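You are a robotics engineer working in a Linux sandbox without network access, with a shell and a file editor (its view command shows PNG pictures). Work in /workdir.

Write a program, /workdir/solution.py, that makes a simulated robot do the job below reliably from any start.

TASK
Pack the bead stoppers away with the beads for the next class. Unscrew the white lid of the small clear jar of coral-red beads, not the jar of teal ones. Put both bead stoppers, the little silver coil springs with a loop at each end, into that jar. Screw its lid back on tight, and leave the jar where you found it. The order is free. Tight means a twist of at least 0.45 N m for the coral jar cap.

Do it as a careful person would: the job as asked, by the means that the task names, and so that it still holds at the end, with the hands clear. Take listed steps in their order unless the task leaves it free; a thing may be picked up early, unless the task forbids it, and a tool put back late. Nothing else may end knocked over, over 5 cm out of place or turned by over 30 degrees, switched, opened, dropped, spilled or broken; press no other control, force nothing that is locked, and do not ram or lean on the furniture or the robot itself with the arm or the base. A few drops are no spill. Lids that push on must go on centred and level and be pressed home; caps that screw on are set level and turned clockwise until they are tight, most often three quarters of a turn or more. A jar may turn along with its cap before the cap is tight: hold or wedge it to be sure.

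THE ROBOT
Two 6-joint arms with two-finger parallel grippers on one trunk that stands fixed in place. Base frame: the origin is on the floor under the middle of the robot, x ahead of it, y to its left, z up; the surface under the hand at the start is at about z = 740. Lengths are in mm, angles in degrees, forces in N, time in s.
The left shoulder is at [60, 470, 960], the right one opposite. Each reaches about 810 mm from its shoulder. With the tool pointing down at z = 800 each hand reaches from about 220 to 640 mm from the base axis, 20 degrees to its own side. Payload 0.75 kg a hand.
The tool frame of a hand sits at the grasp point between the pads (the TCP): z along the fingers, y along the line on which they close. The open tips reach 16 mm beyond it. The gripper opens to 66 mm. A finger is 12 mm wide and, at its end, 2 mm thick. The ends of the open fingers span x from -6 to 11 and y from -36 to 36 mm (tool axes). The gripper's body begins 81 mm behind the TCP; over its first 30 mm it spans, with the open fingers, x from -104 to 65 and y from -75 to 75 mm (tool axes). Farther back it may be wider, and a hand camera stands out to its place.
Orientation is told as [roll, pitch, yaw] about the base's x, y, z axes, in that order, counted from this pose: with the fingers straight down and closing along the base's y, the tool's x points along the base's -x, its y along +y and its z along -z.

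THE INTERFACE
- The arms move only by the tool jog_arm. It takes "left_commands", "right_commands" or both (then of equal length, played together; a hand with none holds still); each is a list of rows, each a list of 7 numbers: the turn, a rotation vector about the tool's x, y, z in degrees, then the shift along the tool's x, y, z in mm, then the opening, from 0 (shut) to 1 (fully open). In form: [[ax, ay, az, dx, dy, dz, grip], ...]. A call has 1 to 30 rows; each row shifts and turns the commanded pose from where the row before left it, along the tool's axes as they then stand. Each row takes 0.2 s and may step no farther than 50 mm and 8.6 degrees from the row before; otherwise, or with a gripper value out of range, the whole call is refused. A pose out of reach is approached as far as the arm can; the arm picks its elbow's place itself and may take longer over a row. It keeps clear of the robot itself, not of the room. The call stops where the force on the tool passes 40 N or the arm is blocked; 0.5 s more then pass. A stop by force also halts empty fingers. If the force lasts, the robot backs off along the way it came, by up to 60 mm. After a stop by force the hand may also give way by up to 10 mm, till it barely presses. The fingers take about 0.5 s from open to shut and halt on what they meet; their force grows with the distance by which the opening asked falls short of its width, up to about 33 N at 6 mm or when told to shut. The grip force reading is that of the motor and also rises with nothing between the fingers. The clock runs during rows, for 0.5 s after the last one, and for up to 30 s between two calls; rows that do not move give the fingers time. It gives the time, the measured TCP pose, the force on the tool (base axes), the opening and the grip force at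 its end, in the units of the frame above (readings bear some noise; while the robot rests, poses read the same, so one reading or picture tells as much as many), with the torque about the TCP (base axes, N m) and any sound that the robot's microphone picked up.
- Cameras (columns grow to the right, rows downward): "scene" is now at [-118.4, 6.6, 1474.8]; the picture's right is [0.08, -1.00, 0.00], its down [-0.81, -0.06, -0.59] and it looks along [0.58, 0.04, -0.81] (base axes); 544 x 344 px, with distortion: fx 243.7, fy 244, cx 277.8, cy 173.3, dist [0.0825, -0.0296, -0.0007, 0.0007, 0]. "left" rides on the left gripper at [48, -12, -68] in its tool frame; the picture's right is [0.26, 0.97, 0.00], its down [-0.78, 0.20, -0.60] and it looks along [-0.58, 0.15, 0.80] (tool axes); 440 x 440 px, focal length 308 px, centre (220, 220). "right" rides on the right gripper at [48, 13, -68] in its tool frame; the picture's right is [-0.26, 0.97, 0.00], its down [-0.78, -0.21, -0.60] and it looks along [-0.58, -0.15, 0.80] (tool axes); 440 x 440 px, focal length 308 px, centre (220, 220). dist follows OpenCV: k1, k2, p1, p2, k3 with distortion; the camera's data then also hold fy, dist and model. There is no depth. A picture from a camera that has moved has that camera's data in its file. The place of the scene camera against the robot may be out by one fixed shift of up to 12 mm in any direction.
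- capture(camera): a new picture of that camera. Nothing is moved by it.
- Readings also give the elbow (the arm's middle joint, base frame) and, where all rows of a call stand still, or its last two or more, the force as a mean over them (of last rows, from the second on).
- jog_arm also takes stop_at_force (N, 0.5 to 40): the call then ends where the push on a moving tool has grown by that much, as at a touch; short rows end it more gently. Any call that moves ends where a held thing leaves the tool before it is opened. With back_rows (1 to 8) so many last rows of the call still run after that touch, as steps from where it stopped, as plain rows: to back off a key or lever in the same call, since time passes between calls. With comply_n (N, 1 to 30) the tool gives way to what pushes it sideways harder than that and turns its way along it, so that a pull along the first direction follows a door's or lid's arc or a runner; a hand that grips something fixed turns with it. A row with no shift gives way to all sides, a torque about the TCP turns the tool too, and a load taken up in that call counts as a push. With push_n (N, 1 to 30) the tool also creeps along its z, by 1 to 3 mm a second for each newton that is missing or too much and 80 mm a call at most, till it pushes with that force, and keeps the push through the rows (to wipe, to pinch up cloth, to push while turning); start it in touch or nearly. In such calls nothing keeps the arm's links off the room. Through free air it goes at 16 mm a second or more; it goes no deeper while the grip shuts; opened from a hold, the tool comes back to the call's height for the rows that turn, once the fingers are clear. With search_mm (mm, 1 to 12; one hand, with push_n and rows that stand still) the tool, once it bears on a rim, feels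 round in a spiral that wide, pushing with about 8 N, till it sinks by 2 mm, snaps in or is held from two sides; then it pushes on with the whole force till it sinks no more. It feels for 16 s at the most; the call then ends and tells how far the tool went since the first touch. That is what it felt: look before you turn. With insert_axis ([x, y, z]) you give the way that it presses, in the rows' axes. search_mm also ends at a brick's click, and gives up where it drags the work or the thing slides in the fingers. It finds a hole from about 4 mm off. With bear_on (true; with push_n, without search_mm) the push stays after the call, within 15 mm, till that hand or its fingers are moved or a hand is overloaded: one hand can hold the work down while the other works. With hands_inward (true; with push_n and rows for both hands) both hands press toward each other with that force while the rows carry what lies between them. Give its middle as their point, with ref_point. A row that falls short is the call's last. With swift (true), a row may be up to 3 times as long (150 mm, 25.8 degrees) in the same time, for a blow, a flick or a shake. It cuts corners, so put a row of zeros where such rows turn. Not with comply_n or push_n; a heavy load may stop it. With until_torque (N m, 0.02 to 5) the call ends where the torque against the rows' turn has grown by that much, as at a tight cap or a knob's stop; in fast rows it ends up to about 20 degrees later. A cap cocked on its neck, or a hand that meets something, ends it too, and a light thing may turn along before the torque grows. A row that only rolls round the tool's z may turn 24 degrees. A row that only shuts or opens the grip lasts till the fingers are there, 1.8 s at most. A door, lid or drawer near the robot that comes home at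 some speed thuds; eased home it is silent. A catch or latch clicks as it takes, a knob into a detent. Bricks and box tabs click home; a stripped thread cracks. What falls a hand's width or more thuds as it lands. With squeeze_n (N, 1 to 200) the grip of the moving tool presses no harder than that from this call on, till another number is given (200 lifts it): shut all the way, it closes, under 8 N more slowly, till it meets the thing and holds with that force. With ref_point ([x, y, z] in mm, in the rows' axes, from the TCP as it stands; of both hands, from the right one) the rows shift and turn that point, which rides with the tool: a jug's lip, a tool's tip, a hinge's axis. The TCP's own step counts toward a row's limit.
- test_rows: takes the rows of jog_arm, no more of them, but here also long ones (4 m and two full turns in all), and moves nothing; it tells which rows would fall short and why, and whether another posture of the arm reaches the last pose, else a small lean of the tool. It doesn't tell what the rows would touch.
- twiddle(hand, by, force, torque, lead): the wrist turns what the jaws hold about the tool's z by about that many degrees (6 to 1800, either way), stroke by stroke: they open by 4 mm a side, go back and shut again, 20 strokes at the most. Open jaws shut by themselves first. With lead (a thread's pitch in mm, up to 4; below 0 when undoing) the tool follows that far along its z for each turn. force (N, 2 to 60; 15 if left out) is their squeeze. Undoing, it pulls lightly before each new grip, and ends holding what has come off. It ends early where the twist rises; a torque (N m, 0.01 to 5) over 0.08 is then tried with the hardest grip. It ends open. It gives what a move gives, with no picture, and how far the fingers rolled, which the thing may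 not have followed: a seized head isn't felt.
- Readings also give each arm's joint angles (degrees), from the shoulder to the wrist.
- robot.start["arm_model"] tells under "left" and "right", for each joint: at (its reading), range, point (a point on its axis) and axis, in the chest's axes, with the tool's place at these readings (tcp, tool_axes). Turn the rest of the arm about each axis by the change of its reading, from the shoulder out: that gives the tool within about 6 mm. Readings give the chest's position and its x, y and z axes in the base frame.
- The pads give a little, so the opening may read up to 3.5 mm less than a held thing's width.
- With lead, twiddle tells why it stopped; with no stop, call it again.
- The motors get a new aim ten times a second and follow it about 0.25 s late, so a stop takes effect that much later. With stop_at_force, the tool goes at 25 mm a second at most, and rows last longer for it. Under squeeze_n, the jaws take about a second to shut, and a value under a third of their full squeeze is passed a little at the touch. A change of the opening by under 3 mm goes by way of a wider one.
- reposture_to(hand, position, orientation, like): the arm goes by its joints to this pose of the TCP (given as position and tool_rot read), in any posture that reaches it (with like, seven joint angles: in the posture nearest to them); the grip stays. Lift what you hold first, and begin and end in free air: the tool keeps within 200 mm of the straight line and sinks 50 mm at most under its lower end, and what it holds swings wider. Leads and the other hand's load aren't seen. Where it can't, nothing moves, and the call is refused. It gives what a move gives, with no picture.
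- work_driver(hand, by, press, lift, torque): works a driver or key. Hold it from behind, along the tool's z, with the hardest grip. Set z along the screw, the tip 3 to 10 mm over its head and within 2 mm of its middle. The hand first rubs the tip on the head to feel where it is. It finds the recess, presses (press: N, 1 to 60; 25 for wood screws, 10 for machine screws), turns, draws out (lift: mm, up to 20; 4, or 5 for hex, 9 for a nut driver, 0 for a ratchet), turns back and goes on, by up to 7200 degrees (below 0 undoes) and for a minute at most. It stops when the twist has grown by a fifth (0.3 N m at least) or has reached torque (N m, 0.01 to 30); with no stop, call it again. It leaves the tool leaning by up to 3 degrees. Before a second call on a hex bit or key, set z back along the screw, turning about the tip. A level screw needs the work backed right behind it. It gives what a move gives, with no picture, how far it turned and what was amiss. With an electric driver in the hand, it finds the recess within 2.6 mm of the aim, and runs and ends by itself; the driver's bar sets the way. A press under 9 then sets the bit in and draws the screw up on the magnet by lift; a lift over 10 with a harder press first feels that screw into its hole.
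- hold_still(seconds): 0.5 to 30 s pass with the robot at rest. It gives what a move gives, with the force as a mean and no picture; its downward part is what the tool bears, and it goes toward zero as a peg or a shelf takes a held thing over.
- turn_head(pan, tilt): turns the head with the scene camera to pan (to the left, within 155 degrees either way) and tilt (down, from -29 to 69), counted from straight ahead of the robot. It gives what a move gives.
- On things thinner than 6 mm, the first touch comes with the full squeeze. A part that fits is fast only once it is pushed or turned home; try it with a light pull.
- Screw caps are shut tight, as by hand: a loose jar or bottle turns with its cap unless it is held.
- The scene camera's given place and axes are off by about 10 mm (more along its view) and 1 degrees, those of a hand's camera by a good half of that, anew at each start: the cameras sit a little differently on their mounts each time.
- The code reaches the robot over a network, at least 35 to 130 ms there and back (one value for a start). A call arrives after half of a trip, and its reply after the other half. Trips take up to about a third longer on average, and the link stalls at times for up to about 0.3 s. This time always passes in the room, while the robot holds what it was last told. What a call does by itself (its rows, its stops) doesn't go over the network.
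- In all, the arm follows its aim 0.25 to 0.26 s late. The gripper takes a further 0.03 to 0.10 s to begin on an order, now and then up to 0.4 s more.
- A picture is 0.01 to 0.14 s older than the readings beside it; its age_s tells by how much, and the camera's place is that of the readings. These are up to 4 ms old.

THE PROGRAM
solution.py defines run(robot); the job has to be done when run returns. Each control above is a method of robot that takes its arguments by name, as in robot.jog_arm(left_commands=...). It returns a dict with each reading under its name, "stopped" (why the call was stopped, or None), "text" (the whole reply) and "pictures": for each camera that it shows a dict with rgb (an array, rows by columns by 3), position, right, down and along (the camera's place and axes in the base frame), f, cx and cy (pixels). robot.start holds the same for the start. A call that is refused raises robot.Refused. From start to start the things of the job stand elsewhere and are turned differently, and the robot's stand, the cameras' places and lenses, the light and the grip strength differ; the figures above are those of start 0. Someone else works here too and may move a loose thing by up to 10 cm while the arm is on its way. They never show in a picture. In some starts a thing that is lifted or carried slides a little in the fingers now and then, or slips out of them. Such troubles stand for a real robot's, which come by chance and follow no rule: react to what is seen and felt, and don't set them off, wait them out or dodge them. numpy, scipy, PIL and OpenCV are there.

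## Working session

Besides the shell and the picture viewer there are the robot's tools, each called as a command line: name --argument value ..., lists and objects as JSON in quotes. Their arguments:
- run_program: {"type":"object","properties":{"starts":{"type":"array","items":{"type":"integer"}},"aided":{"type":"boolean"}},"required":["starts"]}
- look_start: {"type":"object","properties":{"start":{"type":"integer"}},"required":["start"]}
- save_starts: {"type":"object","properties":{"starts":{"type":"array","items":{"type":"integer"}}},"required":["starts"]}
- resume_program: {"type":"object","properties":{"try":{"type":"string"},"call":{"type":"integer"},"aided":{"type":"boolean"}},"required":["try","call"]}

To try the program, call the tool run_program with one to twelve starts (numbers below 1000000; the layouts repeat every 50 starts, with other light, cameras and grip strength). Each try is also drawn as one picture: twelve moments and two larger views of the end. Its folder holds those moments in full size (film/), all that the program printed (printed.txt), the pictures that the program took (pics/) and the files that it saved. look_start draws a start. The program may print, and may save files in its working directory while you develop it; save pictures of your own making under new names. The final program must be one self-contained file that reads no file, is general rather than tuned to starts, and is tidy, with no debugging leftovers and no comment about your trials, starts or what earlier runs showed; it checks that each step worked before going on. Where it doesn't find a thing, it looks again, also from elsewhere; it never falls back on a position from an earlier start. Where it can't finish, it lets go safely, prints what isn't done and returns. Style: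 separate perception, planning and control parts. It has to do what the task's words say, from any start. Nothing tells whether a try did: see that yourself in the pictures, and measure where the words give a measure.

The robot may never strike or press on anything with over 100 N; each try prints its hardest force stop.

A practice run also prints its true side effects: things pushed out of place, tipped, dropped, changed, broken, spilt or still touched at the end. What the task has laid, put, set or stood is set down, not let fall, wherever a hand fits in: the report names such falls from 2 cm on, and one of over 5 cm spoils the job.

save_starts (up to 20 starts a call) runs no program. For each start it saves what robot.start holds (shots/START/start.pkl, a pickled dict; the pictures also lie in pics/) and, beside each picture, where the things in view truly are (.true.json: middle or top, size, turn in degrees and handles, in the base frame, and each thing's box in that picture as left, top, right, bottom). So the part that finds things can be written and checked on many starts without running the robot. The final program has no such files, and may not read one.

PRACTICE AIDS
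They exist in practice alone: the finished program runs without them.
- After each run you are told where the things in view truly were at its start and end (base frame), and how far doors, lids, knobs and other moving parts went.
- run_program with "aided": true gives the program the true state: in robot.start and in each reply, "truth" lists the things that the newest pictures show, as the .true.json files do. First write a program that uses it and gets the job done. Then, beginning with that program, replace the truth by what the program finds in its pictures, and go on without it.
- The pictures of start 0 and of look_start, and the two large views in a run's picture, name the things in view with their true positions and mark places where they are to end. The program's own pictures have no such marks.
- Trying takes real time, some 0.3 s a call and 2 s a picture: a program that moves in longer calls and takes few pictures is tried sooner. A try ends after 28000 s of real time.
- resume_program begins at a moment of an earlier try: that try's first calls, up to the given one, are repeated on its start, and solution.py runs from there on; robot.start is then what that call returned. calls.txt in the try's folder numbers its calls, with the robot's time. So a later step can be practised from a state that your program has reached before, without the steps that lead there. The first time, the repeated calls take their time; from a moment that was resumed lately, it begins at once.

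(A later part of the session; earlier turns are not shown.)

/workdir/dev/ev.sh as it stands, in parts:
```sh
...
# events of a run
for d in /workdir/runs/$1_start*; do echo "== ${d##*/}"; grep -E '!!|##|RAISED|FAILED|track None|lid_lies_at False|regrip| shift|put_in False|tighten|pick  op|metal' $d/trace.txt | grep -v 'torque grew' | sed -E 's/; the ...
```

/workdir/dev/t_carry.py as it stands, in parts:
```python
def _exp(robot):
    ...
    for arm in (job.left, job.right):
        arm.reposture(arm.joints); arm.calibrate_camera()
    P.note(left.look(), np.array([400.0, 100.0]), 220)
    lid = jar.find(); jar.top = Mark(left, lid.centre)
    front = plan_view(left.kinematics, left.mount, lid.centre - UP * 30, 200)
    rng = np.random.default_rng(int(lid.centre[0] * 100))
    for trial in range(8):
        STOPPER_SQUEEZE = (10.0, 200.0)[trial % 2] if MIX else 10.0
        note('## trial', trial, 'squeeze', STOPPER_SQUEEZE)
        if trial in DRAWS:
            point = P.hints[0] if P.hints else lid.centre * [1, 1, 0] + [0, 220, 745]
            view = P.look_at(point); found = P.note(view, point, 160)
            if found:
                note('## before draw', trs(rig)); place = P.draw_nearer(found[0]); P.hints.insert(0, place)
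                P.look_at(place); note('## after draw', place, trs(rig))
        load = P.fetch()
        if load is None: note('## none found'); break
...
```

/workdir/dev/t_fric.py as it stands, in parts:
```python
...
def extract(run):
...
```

run_program --starts '[62,65,38,33,7,14]' --aided true

```text
start 62: the program ran to its end; ended at 601 s after 313 calls; force stops 1, the hardest at 40 N; side effects: none; picture: runs/024_start62/film.png
truly, at the start (base frame, mm): coral bead jar middle [400.0, -150.0, 836.0], turned -90.0 degrees; spring bead stopper middle [308.0, 176.0, 745.0], turned 69.0 degrees; spring bead stopper middle [414.0, 117.0, 745.0], turned 151.0 degrees; coral jar cap middle [400.0, -150.0, 869.0], turned -90.0 degrees; acrylic block middle [400.0, -150.0, 770.0], turned -90.0 degrees; silver band ring middle [550.0, 50.0, 742.0], turned -90.0 degrees; oval resin pendant middle [580.0, -170.0, 742.0], turned -90.0 degrees
truly, at the end (base frame, mm): coral bead jar middle [400.0, -150.0, 836.0], turned -90.0 degrees; spring bead stopper middle [321.0, 77.0, 745.0], turned 132.0 degrees; spring bead stopper middle [405.0, 119.0, 745.0], turned 63.0 degrees; repair dish middle [590.0, 160.0, 752.0], turned -90.0 degrees; silver signet ring middle [550.0, 10.0, 744.0], turned -90.0 degrees; coral jar cap middle [400.0, -150.0, 869.0], turned -90.0 degrees; tool drawer middle [454.0, 92.0, 637.0], slid to 0.0 (shut 0.0, open 340.0); silver bangle middle [620.0, 30.0, 743.0], turned -90.0 degrees; bead dish middle [565.0, 310.0, 757.0], turned -90.0 degrees; acrylic block middle [400.0, -150.0, 770.0], turned -90.0 degrees; round resin pendant middle [580.0, -110.0, 742.0], turned -90.0 degrees; teal jar cap middle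 [650.0, 350.0, 809.0], turned -90.0 degrees; teal bead jar middle [650.0, 350.0, 776.0], turned -90.0 degrees; oval resin pendant middle [580.0, -170.0, 742.0], turned -90.0 degrees; bead scale tare button middle [549.0, -565.0, 759.0], slid to -0.0 (shut 0.0, open 2.0); cleaner lid middle [809.0, 80.0, 857.0], turned to -0.0 degrees (shut 0.0, open 100.0)
truly, parts that move: 10 dollar key slides from 0 (shut) to 2 (open) mm: -0 at the start, -0 to -0 on the way, -0 at the end; tool drawer slides from 0 (shut) to 340 (open) mm: 0 at the start, 0 to 0 on the way, 0 at the end; cleaner start key slides from 0 (shut) to 2 (open) mm: -0 at the start, -0 to -0 on the way, -0 at the end; bead scale tare button slides from 0 (shut) to 2 (open) mm: -0 at the start, -0 to -0 on the way, -0 at the end; cleaner lid turns from 0 (shut) to 100 (open) degrees: -0 at the start, -0 to -0 on the way, -0 at the end; packing drawer slides from 0 (shut) to 340 (open) mm: 0 at the start, 0 to 0 on the way, 0 at the end

start 65: the program ran to its end; ended at 666 s after 376 calls; force stops 0; side effects: none; picture: runs/024_start65/film.png
truly, at the start (base frame, mm): coral bead jar middle [400.0, -100.0, 836.0], turned -90.0 degrees; spring bead stopper middle [351.0, 234.0, 745.0], turned -6.0 degrees; spring bead stopper middle [421.0, 141.0, 745.0], turned 39.0 degrees; coral jar cap middle [400.0, -100.0, 869.0], turned -90.0 degrees; acrylic block middle [400.0, -100.0, 770.0], turned -90.0 degrees; oval resin pendant middle [580.0, -120.0, 742.0], turned -90.0 degrees; round resin pendant middle [580.0, -60.0, 742.0], turned -90.0 degrees
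truly, at the end (base frame, mm): coral bead jar middle [400.0, -100.0, 836.0], turned -90.0 degrees; spring bead stopper middle [490.0, 61.0, 745.0], turned -40.0 degrees; spring bead stopper middle [388.0, 130.0, 745.0], turned -98.0 degrees; silver signet ring middle [550.0, 60.0, 744.0], turned -90.0 degrees; silver band ring middle [550.0, 100.0, 742.0], turned -90.0 degrees; coral jar cap middle [400.0, -100.0, 869.0], turned -90.0 degrees; silver bangle middle [620.0, 80.0, 743.0], turned -90.0 degrees; round resin pendant middle [580.0, -60.0, 742.0], turned -90.0 degrees; acrylic block middle [400.0, -100.0, 770.0], turned -90.0 degrees; oval resin pendant middle [580.0, -120.0, 742.0], turned -90.0 degrees; repair dish middle [590.0, 210.0, 752.0], turned -90.0 degrees; tool drawer middle [454.0, 142.0, 637.0], slid to 0.0 (shut 0.0, open 340.0); cleaner lid middle [809.0, 130.0, 857.0], turned to -0.0 degrees (shut 0.0, open 100.0); ultrasonic cleaner middle [799.0, 130.0, 796.0], turned -90.0 degrees; bead dish middle [565.0, 360.0, 757.0], turned -90.0 degrees; bead scale tare button middle [549.0, -515.0, 759.0], slid to -0.0 (shut 0.0, open 2.0)
truly, parts that move: packing drawer slides from 0 (shut) to 340 (open) mm: 0 at the start, 0 to 0 on the way, 0 at the end; turntable key slides from 0 (shut) to 2 (open) mm: -0 at the start, -0 to -0 on the way, -0 at the end; tool drawer slides from 0 (shut) to 340 (open) mm: 0 at the start, 0 to 0 on the way, 0 at the end; bead scale tare button slides from 0 (shut) to 2 (open) mm: -0 at the start, -0 to -0 on the way, -0 at the end; 10 dollar key slides from 0 (shut) to 2 (open) mm: -0 at the start, -0 to -0 on the way, -0 at the end; cleaner start key slides from 0 (shut) to 2 (open) mm: -0 at the start,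 -0 to -0 on the way, -0 at the end; cleaner lid turns from 0 (shut) to 100 (open) degrees: -0 at the start, -0 to -0 on the way, -0 at the end; lamp timer key slides from 0 (shut) to 2 (open) mm: -0 at the start, -0 to -0 on the way, -0 at the end

start 38: the program ran to its end; ended at 638 s after 355 calls; force stops 0; side effects: none; picture: runs/024_start38/film.png
truly, at the start (base frame, mm): coral bead jar middle [450.0, -200.0, 836.0], turned -90.0 degrees; spring bead stopper middle [431.0, 85.0, 745.0], turned 102.0 degrees; spring bead stopper middle [484.0, 43.0, 745.0], turned -132.0 degrees; coral jar cap middle [450.0, -200.0, 869.0], turned -90.0 degrees; acrylic block middle [450.0, -200.0, 770.0], turned -90.0 degrees; oval resin pendant middle [630.0, -220.0, 742.0], turned -90.0 degrees; round resin pendant middle [630.0, -160.0, 742.0], turned -90.0 degrees; silver band ring middle [600.0, 0.0, 742.0], turned -90.0 degrees
truly, at the end (base frame, mm): coral bead jar middle [450.0, -200.0, 836.0], turned -90.0 degrees; spring bead stopper middle [368.0, -265.0, 745.0], turned 148.0 degrees; spring bead stopper middle [419.0, 82.0, 748.0], turned -67.0 degrees; repair dish middle [640.0, 110.0, 752.0], turned -90.0 degrees; coral jar cap middle [450.0, -200.0, 869.0], turned -90.0 degrees; tool drawer middle [504.0, 42.0, 637.0], slid to 0.0 (shut 0.0, open 340.0); bead dish middle [615.0, 260.0, 757.0], turned -90.0 degrees; silver bangle middle [670.0, -20.0, 743.0], turned -90.0 degrees; acrylic block middle [450.0, -200.0, 770.0], turned -90.0 degrees; round resin pendant middle [630.0, -160.0, 742.0], turned -90.0 degrees; bead scale tare button middle [599.0, -615.0, 759.0], slid to -0.0 (shut 0.0, open 2.0); teal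 bead jar middle [700.0, 300.0, 776.0], turned -90.0 degrees; oval resin pendant middle [630.0, -220.0, 742.0], turned -90.0 degrees; bead scale middle [685.0, -560.0, 749.0], turned -90.0 degrees; coin middle [575.0, -705.0, 741.0], turned -90.0 degrees; 10 dollar key middle [618.0, -704.0, 761.0], slid to -0.0 (shut 0.0, open 2.0)
truly, parts that move: packing drawer slides from 0 (shut) to 340 (open) mm: 0 at the start, 0 to 0 on the way, 0 at the end; tool drawer slides from 0 (shut) to 340 (open) mm: 0 at the start, 0 to 0 on the way, 0 at the end; cleaner start key slides from 0 (shut) to 2 (open) mm: -0 at the start, -0 to -0 on the way, -0 at the end; cleaner lid turns from 0 (shut) to 100 (open) degrees: -0 at the start, -0 to -0 on the way, -0 at the end; lamp timer key slides from 0 (shut) to 2 (open) mm: -0 at the start, -0 to -0 on the way, -0 at the end; bead scale tare button slides from 0 (shut) to 2 (open) mm: -0 at the start, -0 to -0 on the way, -0 at the end; 10 dollar key slides from 0 (shut) to 2 (open) mm: -0 at the start, -0 to -0 on the way, -0 at the end

start 33: the program ran to its end; ended at 468 s after 258 calls; force stops 0; side effects: none; picture: runs/024_start33/film.png
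truly, at the start (base frame, mm): coral bead jar middle [450.0, -200.0, 836.0], turned -90.0 degrees; spring bead stopper middle [356.0, 129.0, 745.0], turned -10.0 degrees; spring bead stopper middle [524.0, 48.0, 745.0], turned 39.0 degrees; coral jar cap middle [450.0, -200.0, 869.0], turned -90.0 degrees; acrylic block middle [450.0, -200.0, 770.0], turned -90.0 degrees; oval resin pendant middle [630.0, -220.0, 742.0], turned -90.0 degrees
truly, at the end (base frame, mm): coral bead jar middle [450.0, -200.0, 836.0], turned -90.0 degrees; coral jar cap middle [450.0, -200.0, 869.0], turned -90.0 degrees; acrylic block middle [450.0, -200.0, 770.0], turned -90.0 degrees; round resin pendant middle [630.0, -160.0, 742.0], turned -90.0 degrees; tool drawer middle [504.0, 42.0, 637.0], slid to 0.0 (shut 0.0, open 340.0); oval resin pendant middle [630.0, -220.0, 742.0], turned -90.0 degrees; coin middle [575.0, -705.0, 741.0], turned -90.0 degrees; 10 dollar key middle [618.0, -704.0, 761.0], slid to -0.0 (shut 0.0, open 2.0); 25 dollar key middle [618.0, -726.0, 761.0], slid to -0.0 (shut 0.0, open 2.0); coin middle [575.0, -740.0, 741.0], turned -90.0 degrees; 50 dollar key middle [618.0, -748.0, 761.0], slid to -0.0 (shut 0.0, open 2.0); coin middle [575.0, -775.0, 741.0], turned -90.0 degrees; bead scale middle [685.0, -560.0, 749.0], turned -90.0 degrees; reader OK key middle [618.0, -774.0, 761.0], slid to -0.0 (shut 0.0, open 2.0); silver bangle middle [670.0, -20.0, 743.0], turned -90.0 degrees; card reader middle [678.0, -740.0, 750.0], turned -90.0 degrees
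truly, parts that move: tool drawer slides from 0 (shut) to 340 (open) mm: 0 at the start, 0 to 0 on the way, 0 at the end; cleaner start key slides from 0 (shut) to 2 (open) mm: -0 at the start, -0 to -0 on the way, -0 at the end; packing drawer slides from 0 (shut) to 340 (open) mm: 0 at the start, 0 to 0 on the way, 0 at the end; cleaner lid turns from 0 (shut) to 100 (open) degrees: -0 at the start, -0 to -0 on the way, -0 at the end; lamp timer key slides from 0 (shut) to 2 (open) mm: -0 at the start, -0 to -0 on the way, -0 at the end; lamp tray slides from 0 (shut) to 100 (open) mm: 0 at the start, 0 to 0 on the way, 0 at the end; bead scale tare button slides from 0 (shut) to 2 (open) mm: -0 at the start, -0 to -0 on the way, -0 at the end; 10 dollar key slides from 0 (shut) to 2 (open) mm: -0 at the start, -0 to -0 on the way, -0 at the end

start 7: the program ran to its end; ended at 615 s after 326 calls; force stops 1, the hardest at 40 N; side effects: none; picture: runs/024_start7/film.png
truly, at the start (base frame, mm): coral bead jar middle [350.0, -100.0, 836.0], turned -90.0 degrees; spring bead stopper middle [342.0, 193.0, 745.0], turned -175.0 degrees; spring bead stopper middle [407.0, 224.0, 745.0], turned -70.0 degrees; coral jar cap middle [350.0, -100.0, 869.0], turned -90.0 degrees; acrylic block middle [350.0, -100.0, 770.0], turned -90.0 degrees; silver band ring middle [500.0, 100.0, 742.0], turned -90.0 degrees; silver signet ring middle [500.0, 60.0, 744.0], turned -90.0 degrees; repair dish middle [540.0, 210.0, 752.0], turned -90.0 degrees; oval resin pendant middle [530.0, -120.0, 742.0], turned -90.0 degrees; round resin pendant middle [530.0, -60.0, 742.0], turned -90.0 degrees; silver bangle middle [570.0, 80.0, 743.0], turned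 -90.0 degrees; bead dish middle [515.0, 360.0, 757.0], turned -90.0 degrees; cleaner start key middle [664.0, 144.0, 783.0], slid to -0.0 (shut 0.0, open 2.0); teal jar cap middle [600.0, 400.0, 809.0], turned -90.0 degrees
truly, at the end (base frame, mm): coral bead jar middle [350.0, -100.0, 836.0], turned -90.0 degrees; spring bead stopper middle [351.0, 72.0, 745.0], turned -147.0 degrees; spring bead stopper middle [396.0, 87.0, 745.0], turned -80.0 degrees; coral jar cap middle [350.0, -100.0, 869.0], turned -90.0 degrees; acrylic block middle [350.0, -100.0, 770.0], turned -90.0 degrees; silver signet ring middle [500.0, 60.0, 744.0], turned -90.0 degrees; silver bangle middle [570.0, 80.0, 743.0], turned -90.0 degrees; round resin pendant middle [530.0, -60.0, 742.0], turned -90.0 degrees; repair dish middle [540.0, 210.0, 752.0], turned -90.0 degrees; oval resin pendant middle [530.0, -120.0, 742.0], turned -90.0 degrees; bead scale tare button middle [499.0, -515.0, 759.0], slid to -0.0 (shut 0.0, open 2.0); bead scale middle [585.0, -460.0, 749.0], turned -90.0 degrees; hand mirror middle [585.0, -265.0, 746.0], turned 0.0 degrees; bead dish middle [515.0, 360.0, 757.0], turned -90.0 degrees; 10 dollar key middle [518.0, -604.0, 761.0], slid to -0.0 (shut 0.0, open 2.0); turntable key middle [736.0, -340.0, 763.0], slid to -0.0 (shut 0.0, open 2.0)
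truly, parts that move: cleaner start key slides from 0 (shut) to 2 (open) mm: -0 at the start, -0 to -0 on the way, -0 at the end; bead scale tare button slides from 0 (shut) to 2 (open) mm: -0 at the start, -0 to -0 on the way, -0 at the end; turntable key slides from 0 (shut) to 2 (open) mm: -0 at the start, -0 to -0 on the way, -0 at the end; 10 dollar key slides from 0 (shut) to 2 (open) mm: -0 at the start, -0 to -0 on the way, -0 at the end; 50 dollar key slides from 0 (shut) to 2 (open) mm: -0 at the start, -0 to -0 on the way, -0 at the end; lamp timer key slides from 0 (shut) to 2 (open) mm: -0 at the start, -0 to -0 on the way, -0 at the end; cleaner lid turns from 0 (shut) to 100 (open) degrees: -0 at the start, -0 to -0 on the way, -0 at the end

start 14: the program ran to its end; ended at 700 s after 371 calls; force stops 1, the hardest at 40 N; side effects: none; picture: runs/024_start14/film.png
truly, at the start (base frame, mm): coral bead jar middle [450.0, -200.0, 836.0], turned -90.0 degrees; spring bead stopper middle [407.0, -23.0, 745.0], turned -98.0 degrees; spring bead stopper middle [529.0, 54.0, 745.0], turned 67.0 degrees; coral jar cap middle [450.0, -200.0, 869.0], turned -90.0 degrees; acrylic block middle [450.0, -200.0, 770.0], turned -90.0 degrees; silver band ring middle [600.0, 0.0, 742.0], turned -90.0 degrees
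truly, at the end (base frame, mm): coral bead jar middle [450.0, -200.0, 836.0], turned -90.0 degrees; spring bead stopper middle [422.0, 91.0, 745.0], turned 2.0 degrees; spring bead stopper middle [465.0, -121.0, 745.0], turned 92.0 degrees; repair dish middle [640.0, 110.0, 752.0], turned -90.0 degrees; silver signet ring middle [600.0, -40.0, 744.0], turned -90.0 degrees; tool drawer middle [504.0, 42.0, 637.0], slid to 0.0 (shut 0.0, open 340.0); coral jar cap middle [450.0, -200.0, 869.0], turned -90.0 degrees; bead dish middle [615.0, 260.0, 757.0], turned -90.0 degrees; silver bangle middle [670.0, -20.0, 743.0], turned -90.0 degrees; acrylic block middle [450.0, -200.0, 770.0], turned -90.0 degrees; teal jar cap middle [700.0, 300.0, 809.0], turned -90.0 degrees; round resin pendant middle [630.0, -160.0, 742.0], turned -90.0 degrees; teal bead jar middle [700.0, 300.0, 776.0], turned -90.0 degrees; oval resin pendant middle [630.0, -220.0, 742.0], turned -90.0 degrees; bead scale tare button middle [599.0, -615.0, 759.0], slid to -0.0 (shut 0.0, open 2.0)
truly, parts that move: tool drawer slides from 0 (shut) to 340 (open) mm: 0 at the start, 0 to 0 on the way, 0 at the end; cleaner start key slides from 0 (shut) to 2 (open) mm: -0 at the start, -0 to -0 on the way, -0 at the end; cleaner lid turns from 0 (shut) to 100 (open) degrees: -0 at the start, -0 to -0 on the way, -0 at the end; bead scale tare button slides from 0 (shut) to 2 (open) mm: -0 at the start, -0 to -0 on the way, -0 at the end
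```

```bash
cd /workdir/dev && python3 t_drop.py 024; for d in ../runs/024_start*; do echo == $d; grep -E '## (trial|before|after|none|left open|sound)|pinch|!!|track None|FAILED' $d/trace.txt | sed -E 's/ead jar[^t]*t[0-9]+ //; s/jar cap[^t]*t[0-9]+//; s/; the commanded.*//; s/stopper//g; s/ pinch st\[[^]]*\] / P /; s/\/6[56]\.[0-9] v[0-9]+ *//' | tr '\n' '|' | sed 's/## trial/\nT/g; s/  */ /g' | cut -c1-420; echo; done
```

```text
024_start14 l t45 +1.6s call+1 rows7 stopped in row 5 ( seq[16.2, 0.8] path16 at[525.  48. 776.] picked[526.  48. 760.] then[array([407., -23., 745.]), array([530.,  54., 745.])]
024_start14 l t89 +1.3s call+1 rows7 stopped in row 4 ( seq[16.1, 0.0] path13 at[525.  46. 774.] picked[525.  45. 761.] then[array([407., -23., 745.]), array([531.,  53., 745.])]
024_start14 l t371 +7.9s call+3 rows16 stopped in row 14  seq[8.4, 0.0] path233 at[ 396. -119.  915.] picked[426. -48. 763.] then[array([487., -21., 745.]), array([ 465., -121.,  745.])]
024_start33 l t229 +13.9s call+6 rows20 stopped in row 12  seq[15.0, 0.8] path469 at[447. -51. 911.] picked[444.  48. 759.] then[array([615.,  19., 744.]), array([524.,  48., 745.])]
024_start33 l t304 +17.7s call+8 rows9 stopped in row 9 ( seq[8.3, 0.0] path566 at[495. -21. 922.] picked[523.  38. 766.] then[array([615.,  19., 744.]), array([502., -18., 745.])]
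024_start33 l t414 +6.6s call+3 rows12 stopped in row 8 ( seq[7.9, 0.0] path248 at[ 432. -103.  917.] picked[508. -43. 764.] then[array([615.,  19., 744.]), array([ 455., -104.,  748.])]
024_start38 l t229 +11.4s call+6 rows5 stopped in row 3 ( seq[15.0, 0.4] path400 at[ 398. -136.  892.] picked[426.  81. 756.] then[array([409.,  61., 745.])]
024_start38 l t280 +13.9s call+7 rows10 stopped in row 8 ( seq[14.3, 0.0] path526 at[452.   8. 920.] picked[402.  53. 757.] then[array([446.,  -9., 744.])]
024_start38 l t383 +17.3s call+8 rows11 stopped in row 10  seq[17.3, 0.0] path543 at[388.  25. 920.] picked[397.  54. 757.] then[]
024_start62 l t370 +16.5s call+7 rows9 stopped in row 8 ( seq[15.1, 0.0] path697 at[394.  89. 785.] picked[350.  92. 755.] then[array([321.,  77., 745.]), array([381.,  93., 745.])]
4 9.5 12 3.0
9.5 13 0 0.0
13 20 43 7.0
== ../runs/024_start14

T 0 squeeze 10.0|44 P h63 s0.24 op 16.2| !! left 45.1 stopped in row 5 (left hand): the held thing left the tool| ## left opening 16.2 -> 0.8 at 45.1 pos [525.3, 47.5, 776.3]|88 P h63 s0.21 op 16.1| !! left 88.8 stopped in row 4 (left hand): the held thing left the tool| ## left opening 16.1 -> 0.0 at 88.8 pos [525.0, 46.4, 774.3]|120 P h261 s0.27 op 14.8|
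T 1 squeeze 200.0|184 P h57 s0.21 op 14.6| ## left opening 14.6 -> 7.8 at 186.5 pos [525.4, 41.7, 781.8]|
T 2 squeeze 10.0|## before draw [480, -10, 745]y-91t0 [458, -31, 745]y143t0| l settle<1.5 n4 miss[ 0.9 -1.8 4.1] q[58.6 53.5] FAILED| l settle<1.4 n4 miss[ 0.1 -0.1 3.6] q[58.4 53.9] FAILED| !! left 242.5 stopped in row 6 (left hand): the force on the tool passed its limit at 40 N (the readings F[4.3, -6.0, 2.3] T[0.16, -0.16, 0.03] q[52.4 58.6 53.7 -0.8 43.4 -6.1]|248 P h129 s0.22 op 8.3|## after draw [399.1 33. 744
T 3 squeeze 200.0|363 P h60 s0.19 op 8.4| !! left 371.2 stopped in row 14 (left hand): the held thing left the tool| ## left opening 8.0 -> 0.0 at 371.2 pos [395.5, -119.4, 915.0]| ## sound 371.2 ['heard: thud']|
T 4 squeeze 10.0|## before draw [487, -21, 745]y-94t0 [465, -121, 745]y92t0|400 pinch op 47.7|## after draw [474.8 -29.2 744.7] [487, -21, 745]y-94t0 [465, -121, 745]y92t0|438 P h264 s0.24 op 9.1| ## left opening 9.1 -> 8.4 at 440.2 pos [472.9, -26.8, 781.4]|
T 5 squeeze 200.0|503 P h291 s0.24 op 14.5|
T 6 squeeze 10.0|## before draw [442, 83, 745]y-86t0 [465, -121, 745]y92t0|563 P h270 s0.29 op 13.5|## after draw [372.8 139.1 744.7] [385, 136, 745]y-41t0 [465, -121, 745]y92t0|606 P h315 s0.30 op 15.0|
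T 7 squeeze 200.0|670 P h270 s0.26 op 14.5|

== ../runs/024_start33

T 0 squeeze 10.0|39 P h348 s0.27 op 8.0|
T 1 squeeze 200.0|95 P h168 s0.14 op 14.3|
T 2 squeeze 10.0|## before draw [510, -9, 745]y-55t0 [524, 48, 745]y39t0|160 P h303 s0.16 op 15.1|## after draw [444.6 55.4 744.7] [453, 55, 745]y-41t0 [524, 48, 745]y39t0| l settle<2.0 n4 miss[-2.3 0.9 -5.3] q[50.7 62.8] FAILED| l settle<1.4 n4 miss[-2.1 2.2 -6.4] q[52.3 62.9] FAILED|216 P h315 s0.22 op 15.0| !! left 229.4 stopped in row 12 (left hand): the held thing left the tool| ## left opening 14.9 -> 0.8 at 22
T 3 squeeze 200.0|286 P h36 s0.22 op 8.3| !! left 303.6 stopped in row 9 (left hand): the held thing left the tool| ## left opening 7.9 -> 0.0 at 303.6 pos [495.2, -21.0, 921.8]| ## sound 303.6 ['heard: thud']|
T 4 squeeze 10.0|## before draw [615, 19, 744]y154t133 [502, -18, 745]y34t0|354 P h222 s0.13 op 37.6| !! left 355.1 stopped in row 4 (left hand): the held thing left the tool| ## left opening 37.6 -> 26.3 at 355.1 pos [497.0, -17.3, 768.8]| ## left opening 26.3 -> 0.0 at 358.1 pos [436.4, 49.7, 765.1]|## after draw [438. 48.5 744.7] [615, 19, 744]y154t133 [526, -32, 745]y-24t0| l settle<1.4 n4 miss[ 2.4 -0.7 6.3] q[6
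T 5 squeeze 200.0|## none found|

== ../runs/024_start38

T 0 squeeze 10.0|37 P h222 s0.22 op 8.8|
T 1 squeeze 200.0|98 P h6 s0.22 op 7.8|
T 2 squeeze 10.0|## before draw [431, 85, 745]y102t0 [411, -23, 745]y-13t0|167 P h342 s0.22 op 14.8| ## left opening 14.8 -> 8.5 at 168.7 pos [412.9, -36.6, 768.0]|## after draw [410.8 48.6 744.7] [431, 85, 745]y102t0 [409, 61, 745]y-47t0| l settle<1.5 n4 miss[-2.3 0.9 -4. ] q[49.2 68.8] FAILED|218 P h96 s0.23 op 15.0| !! left 229.2 stopped in row 3 (left hand): the held thing left the tool| ## left opening 14.8 -> 0
T 3 squeeze 200.0|266 P h306 s0.27 op 14.3| !! left 280.1 stopped in row 8 (left hand): the held thing left the tool| ## left opening 14.2 -> 0.0 at 280.1 pos [452.0, 7.6, 919.9]| ## sound 280.1 ['heard: thud']|
T 4 squeeze 10.0|## before draw [446, -9, 744]y-149t133|319 P h24 s0.20 op 35.3|## after draw [386. 53.8 744.7] [388, 56, 744]y-147t133|365 P h27 s0.22 op 17.3| !! left 382.6 stopped in row 10 (left hand): the held thing left the tool| ## left opening 16.5 -> 0.0 at 382.6 pos [388.4, 25.4, 920.3]| ## sound 382.6 ['heard: thud']|
T 5 squeeze 200.0|448 P h96 s0.22 op 9.0|
T 6 squeeze 10.0|## before draw [457, 30, 748]y-69t90|505 P h105 s0.12 op 2.4|## after draw [464. 25.6 744.7] [446, 29, 748]y-14t90|545 P h159 s0.17 op 9.1|
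T 7 squeeze 200.0|607 P h63 s0.21 op 9.1|

== ../runs/024_start62

T 0 squeeze 10.0|36 P h144 s0.19 op 15.1|
T 1 squeeze 200.0|91 P h171 s0.18 op 14.2|
T 2 squeeze 10.0|## before draw [344, 7, 745]y-177t0|146 P h177 s0.23 op 28.9|## after draw [334.7 86.6 744.7] [308, 176, 745]y69t0 [344, 89, 745]y-175t0|190 P h60 s0.21 op 14.8|
T 3 squeeze 200.0| !! left 245.3 stopped in row 1 (left hand): the force on the tool passed its limit at 40 N (the readings F[-3.3, 2.3, 0.3] T[-0.15, -0.08, 0.1] q[44.4 47.2 76.4 -4.6 54.2 68.3]| ## left opening 18.6 -> 14.2 at 246.5 pos [440.0, 117.1, 755.0]|246 P h201 s0.23 op 14.2|
T 4 squeeze 10.0|## before draw [377, 10, 745]y140t0 [344, 89, 745]y-175t0|304 P h135 s0.22 op 15.0|## after draw [321.8 72.1 744.7] [321, 77, 745]y132t0 [351, 96, 745]y-178t0|354 P h174 s0.23 op 15.1| !! left 370.1 stopped in row 8 (left hand): the held thing left the tool| ## left opening 15.0 -> 0.0 at 370.1 pos [394.5, 89.2, 785.1]|
T 5 squeeze 200.0|408 P h81 s0.19 op 14.2|
T 6 squeeze 10.0|## before draw [446, 56, 745]y-152t0|461 P h204 s0.23 op 36.1|## after draw [383.3 112. 744.7] [321, 77, 745]y132t0 [393, 112, 745]y-158t0|508 P h195 s0.23 op 15.2|
T 7 squeeze 200.0|569 P h42 s0.18 op 14.3|

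== ../runs/024_start65

T 0 squeeze 10.0|42 P h348 s0.28 op 15.0|
T 1 squeeze 200.0|110 P h-9 s0.21 op 14.3|
T 2 squeeze 10.0|## before draw [344, 50, 745]y34t0 [354, 182, 745]y19t0|174 P h15 s0.28 op 37.3|## after draw [326.7 254.5 744.7] [344, 50, 745]y34t0 [327, 263, 745]y18t0|217 P h12 s0.26 op 15.2|
T 3 squeeze 200.0|271 P h330 s0.27 op 14.2|
T 4 squeeze 10.0|## before draw [344, 50, 745]y34t0 [371, 90, 745]y-72t0|326 P h30 s0.23 op 35.6|## after draw [343. 123.3 744.7] [341, 136, 745]y30t0 [373, 92, 745]y-72t0|365 P h285 s0.26 op 14.9|
T 5 squeeze 200.0|421 P h24 s0.24 op 14.6|
T 6 squeeze 10.0|## before draw [343, 94, 745]y21t0 [388, 130, 745]y-98t0|480 P h18 s0.23 op 28.5|## after draw [337. 162.8 744.7] [330, 174, 745]y16t0 [388, 130, 745]y-98t0| l settle<2.0 n4 miss[-0.7 1.8 -5.3] q[ 26.6 110. ] FAILED| l settle<1.5 n4 miss[-0.6 2. -4.8] q[ 28.6 110. ] FAILED|541 P h12 s0.28 op 15.0| l settle<4 n6 miss[ 4.9 -3.4 -9.1] q[53.3 60.1] FAILED|
T 7 squeeze 200.0| l settle<4.0 n4 miss[ 0.7 -2.2 -23.8] q[53.3 56.6] FAILED| l settle<2.0 n4 miss[ 5.3 -4. -13.4] q[56.6 53.6] FAILED| l settle<1.5 n4 miss[ 5. -6. -5.1] q[57.4 52.8] FAILED| l settle<1.4 n4 miss[ 6.5 -6.9 -7.3] q[58.4 51.6] FAILED|625 P h321 s0.22 op 7.7| l settle<2.5 n6 miss[ -0.5 1.1 -20.1] q[37.5 65.1] FAILED| l settle<4 n6 miss[ 3.4 -3.1 -23.2] q[56.5 56.5] FAILED|

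== ../runs/024_start7

T 0 squeeze 10.0|36 P h183 s0.24 op 14.9|
T 1 squeeze 200.0| !! left 96.4 stopped in row 1 (left hand): the force on the tool passed its limit at 40 N (the readings F[5.9, -4.7, -1.1] T[0.04, -0.23, -0.11] q[46.2 47.8 74.8 1. 55.4 60.9]| ## left opening 15.7 -> 14.4 at 97.4 pos [419.7, 90.2, 756.0]|97 P h195 s0.22 op 14.4|
T 2 squeeze 10.0|## before draw [355, 53, 745]y148t0 [407, 224, 745]y-70t0|152 P h150 s0.20 op 15.0|## after draw [310.1 123.9 744.7] [316, 122, 745]y123t0 [407, 224, 745]y-70t0|192 P h291 s0.28 op 15.1|
T 3 squeeze 200.0|231 pinch op 66.0|262 P h123 s0.19 op 14.4| ## left opening 14.4 -> 7.9 at 276.9 pos [399.0, 126.1, 917.9]|
T 4 squeeze 10.0|## before draw [400, 137, 745]y57t0 [289, 39, 745]y-51t0|322 P h309 s0.25 op 15.1|## after draw [288.9 117.4 744.7] [400, 137, 745]y57t0 [291, 125, 745]y-69t0|366 P h291 s0.24 op 15.0|
T 5 squeeze 200.0|423 P h57 s0.19 op 14.6|
T 6 squeeze 10.0|## before draw [427, 91, 745]y116t0 [396, 87, 745]y-79t0|479 P h117 s0.25 op 14.7|## after draw [374.1 151.5 744.7] [374, 159, 745]y135t0 [396, 87, 745]y-80t0|524 P h135 s0.21 op 14.8|
T 7 squeeze 200.0|583 P h129 s0.18 op 13.9|
```

```bash
cd /workdir/dev && cat > t_fric4.py <<'E'
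from t_fric import *
np.set_printoptions(precision=2)
run,t0,t1=sys.argv[1],float(sys.argv[2]),float(sys.argv[3])
for d in extract(run):
    if d['side']=='left' and t0<d['t']<t1:
        if d['kind']=='push': print(d['t'],'push'); continue
        print(f"{d['t']:6.1f} e{d['epoch']} r{d['reach']:.0f} n{d['n']:2d} q{d['q'][1:3].round(0)} dq{(d['q']-d['q0'])[[1,2,4]]} lag{(d['aim']-d['q'])[[1,2,4]]} relaxed{(d['relax']-d['q'])[[1,2,4]]}")
E
python3 t_fric4.py 024_start33 150 216; python3 - <<'E'
from t_fric import *
for run in ('024_start65','024_start7','024_start38','023_start66'):
    D=[d for d in extract(run) if d['kind']=='move' and d['side']=='left' and abs(d['q'][1]-d['q0'][1])>1]
    print(run,[ (e,round(float(np.median([(d['aim']-d['q'])[1]-np.sign(d['aim']-d['relax'])[1]*(0.55+0.001*d['reach']) for d in D if d['epoch']==e])),1)) for e in sorted({d['epoch'] for d in D})])
print([d['text'] for d in extract('024_start65') if d['kind']=='push'][0][:900])
E
```

```text
 151.3 e5 r649 n 4 q[53. 65.] dq[ 0.11 -0.86  1.22] lag[-1.3   0.67 -0.78] relaxed[-2.44  1.05 -0.96]
 152.7 e5 r649 n 4 q[54. 65.] dq[ 0.31  0.41 -1.14] lag[-1.35  1.09 -0.53] relaxed[-2.5   0.71 -0.35]
156.2 push
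 161.6 e6 r654 n 6 q[56. 64.] dq[-0.16  0.05  0.4 ] lag[-4.54  1.29  0.19] relaxed[-3.38  0.91  0.01]
 164.7 e6 r564 n12 q[40. 95.] dq[-15.73  31.11 -15.86] lag[-3.94  0.82  0.26] relaxed[-2.78  0.44  0.44]
166.9 push
 170.4 e7 r565 n 7 q[39. 95.] dq[-2.07  0.33  1.86] lag[-5.09  0.79  1.67] relaxed[-4.02  0.41  1.49]
 172.9 e7 r559 n 9 q[25. 92.] dq[-13.83  -2.67  17.03] lag[-4.03 -1.61  2.43] relaxed[-2.96 -1.23  2.26]
 177.0 e7 r521 n11 q[34. 67.] dq[  8.73 -25.35  47.65] lag[-1.41 -1.63  2.23] relaxed[-2.47 -1.25  2.05]
 178.6 e7 r523 n 4 q[34. 66.] dq[ 0.57 -0.43 -0.04] lag[-1.61 -1.49  2.08] relaxed[-2.64 -1.11  2.09]
 181.7 e7 r571 n 6 q[42. 53.] dq[  8.24 -13.08   0.17] lag[-1.8  -1.23  1.83] relaxed[-2.82 -0.85  1.7 ]
 184.0 e7 r574 n 8 q[49. 61.] dq[  6.17   7.65 -13.94] lag[-2.38  0.79  1.07] relaxed[-3.46  0.42  1.24]
 191.9 e7 r572 n 6 q[51. 62.] dq[ 2.28  1.38 -3.68] lag[-2.5   0.9   1.17] relaxed[-3.58  0.52  1.35]
 193.3 e7 r569 n 4 q[51. 63.] dq[ 0.04  0.53 -0.07] lag[-4.69  0.67  1.26] relaxed[-3.62  0.29  1.38]
 194.8 e7 r572 n 4 q[51. 62.] dq[-0.07 -0.65  0.32] lag[-4.62  0.43  1.08] relaxed[-3.55  0.81  1.05]
 196.2 e7 r570 n 4 q[51. 63.] dq[-0.05  0.54 -0.19] lag[-4.57  1.03  1.06] relaxed[-3.5   0.65  1.24]
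 199.0 e7 r570 n 4 q[52. 63.] dq[ 1.57 -0.2  -1.23] lag[-2.33  0.05  0.93] relaxed[-3.4   0.44  1.11]
 200.4 e7 r572 n 4 q[52. 63.] dq[ 0.02 -0.08 -0.44] lag[-4.49 -0.04  1.23] relaxed[-3.42  0.33  1.42]
 201.9 e7 r571 n 4 q[52. 63.] dq[-0.02 -0.03  0.53] lag[-4.47 -0.13  1.28] relaxed[-3.4   0.25  1.1 ]
 203.3 e7 r575 n 4 q[52. 62.] dq[-0.07 -0.46 -0.56] lag[-4.4   0.23  1.28] relaxed[-3.33  0.61  1.46]
 205.7 e7 r571 n 4 q[52. 63.] dq[0.06 0.65 0.27] lag[-4.57  0.84  1.48] relaxed[-3.5   0.46  1.3 ]
 207.2 e7 r574 n 4 q[52. 62.] dq[-0.   -0.73  0.33] lag[-4.57  0.76  0.71] relaxed[-3.5   1.13  0.89]
 208.6 e7 r572 n 4 q[52. 63.] dq[ 0.02  0.6  -0.61] lag[-4.58  1.44  0.97] relaxed[-3.51  1.06  1.15]
 210.0 e7 r570 n 4 q[52. 63.] dq[0.01 0.28 0.2 ] lag[-4.6   1.07  1.27] relaxed[-3.52  0.82  1.09]
213.3 push
024_start65 [(1, -1.0), (2, -1.2), (3, -1.8), (4, -1.8), (5, -1.5), (6, -1.7), (7, -1.7), (8, -2.2), (9, -2.2), (10, -2.7), (11, -2.6), (12, -2.2), (13, -3.2), (14, -3.2), (15, -3.2), (16, -3.1), (17, -3.4), (18, -3.2), (19, -3.9), (20, -4.7), (21, -6.5), (22, -6.5), (23, -8.5)]
024_start7 [(1, -1.1), (2, -1.6), (3, -1.5), (5, -0.4), (6, 0.0), (7, -0.0), (8, -0.6), (9, -0.3), (10, -0.2), (11, -0.1), (12, -0.5), (13, -1.1), (14, -1.2), (15, -0.7), (16, -0.7), (17, -0.7), (18, -0.8), (19, -1.2), (20, -1.2), (21, -1.1), (22, -1.4), (23, -1.1), (24, -1.4)]
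024_start38 [(1, -1.6), (2, -2.0), (3, -2.5), (4, -2.1), (5, -2.3), (6, -2.5), (7, -3.1), (8, -2.9), (9, 1.8), (10, 1.6), (11, -0.4), (12, -0.4), (13, -1.0), (14, -1.4), (15, -1.0), (16, -0.8), (17, -0.4), (18, -0.7), (19, -0.8), (20, 0.0), (21, -0.3), (22, 0.0), (23, -0.0), (24, -0.0)]
023_start66 [(1, -1.6), (2, -2.2), (3, -2.3)]
time: 40.2
left_position: [349.1, 224.5, 758.5]
left_tool_rot: [-0.2, -4.7, -12.1]
left_ft_force: [1.6, -0.4, 5.8]
left_mean force: [0.29, 0.25, 5.93]
left_ft_torque: [0.23, 0.31, 0.05]
left_opening: 25.1
left_grip_force: 0.1
left_joint angles: [41.4, 26.9, 0.0, 117.2, -3.9, 31.8, 32.6]
left_elbow: [200.9, 345.9, 1200.6]
right_position: [467.8, -337.0, 1050.3]
right_tool_rot: [-1.9, 0.7, -42.0]
right_ft_force: [-1.7, -1.0, 0.3]
right_mean force: [-1.52, -0.48, -0.13]
right_ft_torque: [0.04, 0.05, -0.01]
right_opening: 66.0
right_grip_force: 0.0
right_joint angles: [18.2, 15.3, 0.0, 71.7, -0.3, 95.1, 60.1]
right_elbow: [190.5, -427.5, 1235.0]
left joints allow a turn about the tool's z of: [200.0, -140.0]
chest position: [0.0, 0.1, 960.0]
chest axes: [[1.0, 0.0, 0.0], [0.0, 1.0, 0.0], [0.0, 0.0, 1.0]]
head pan, tilt: [-13.9, 58.8]
```

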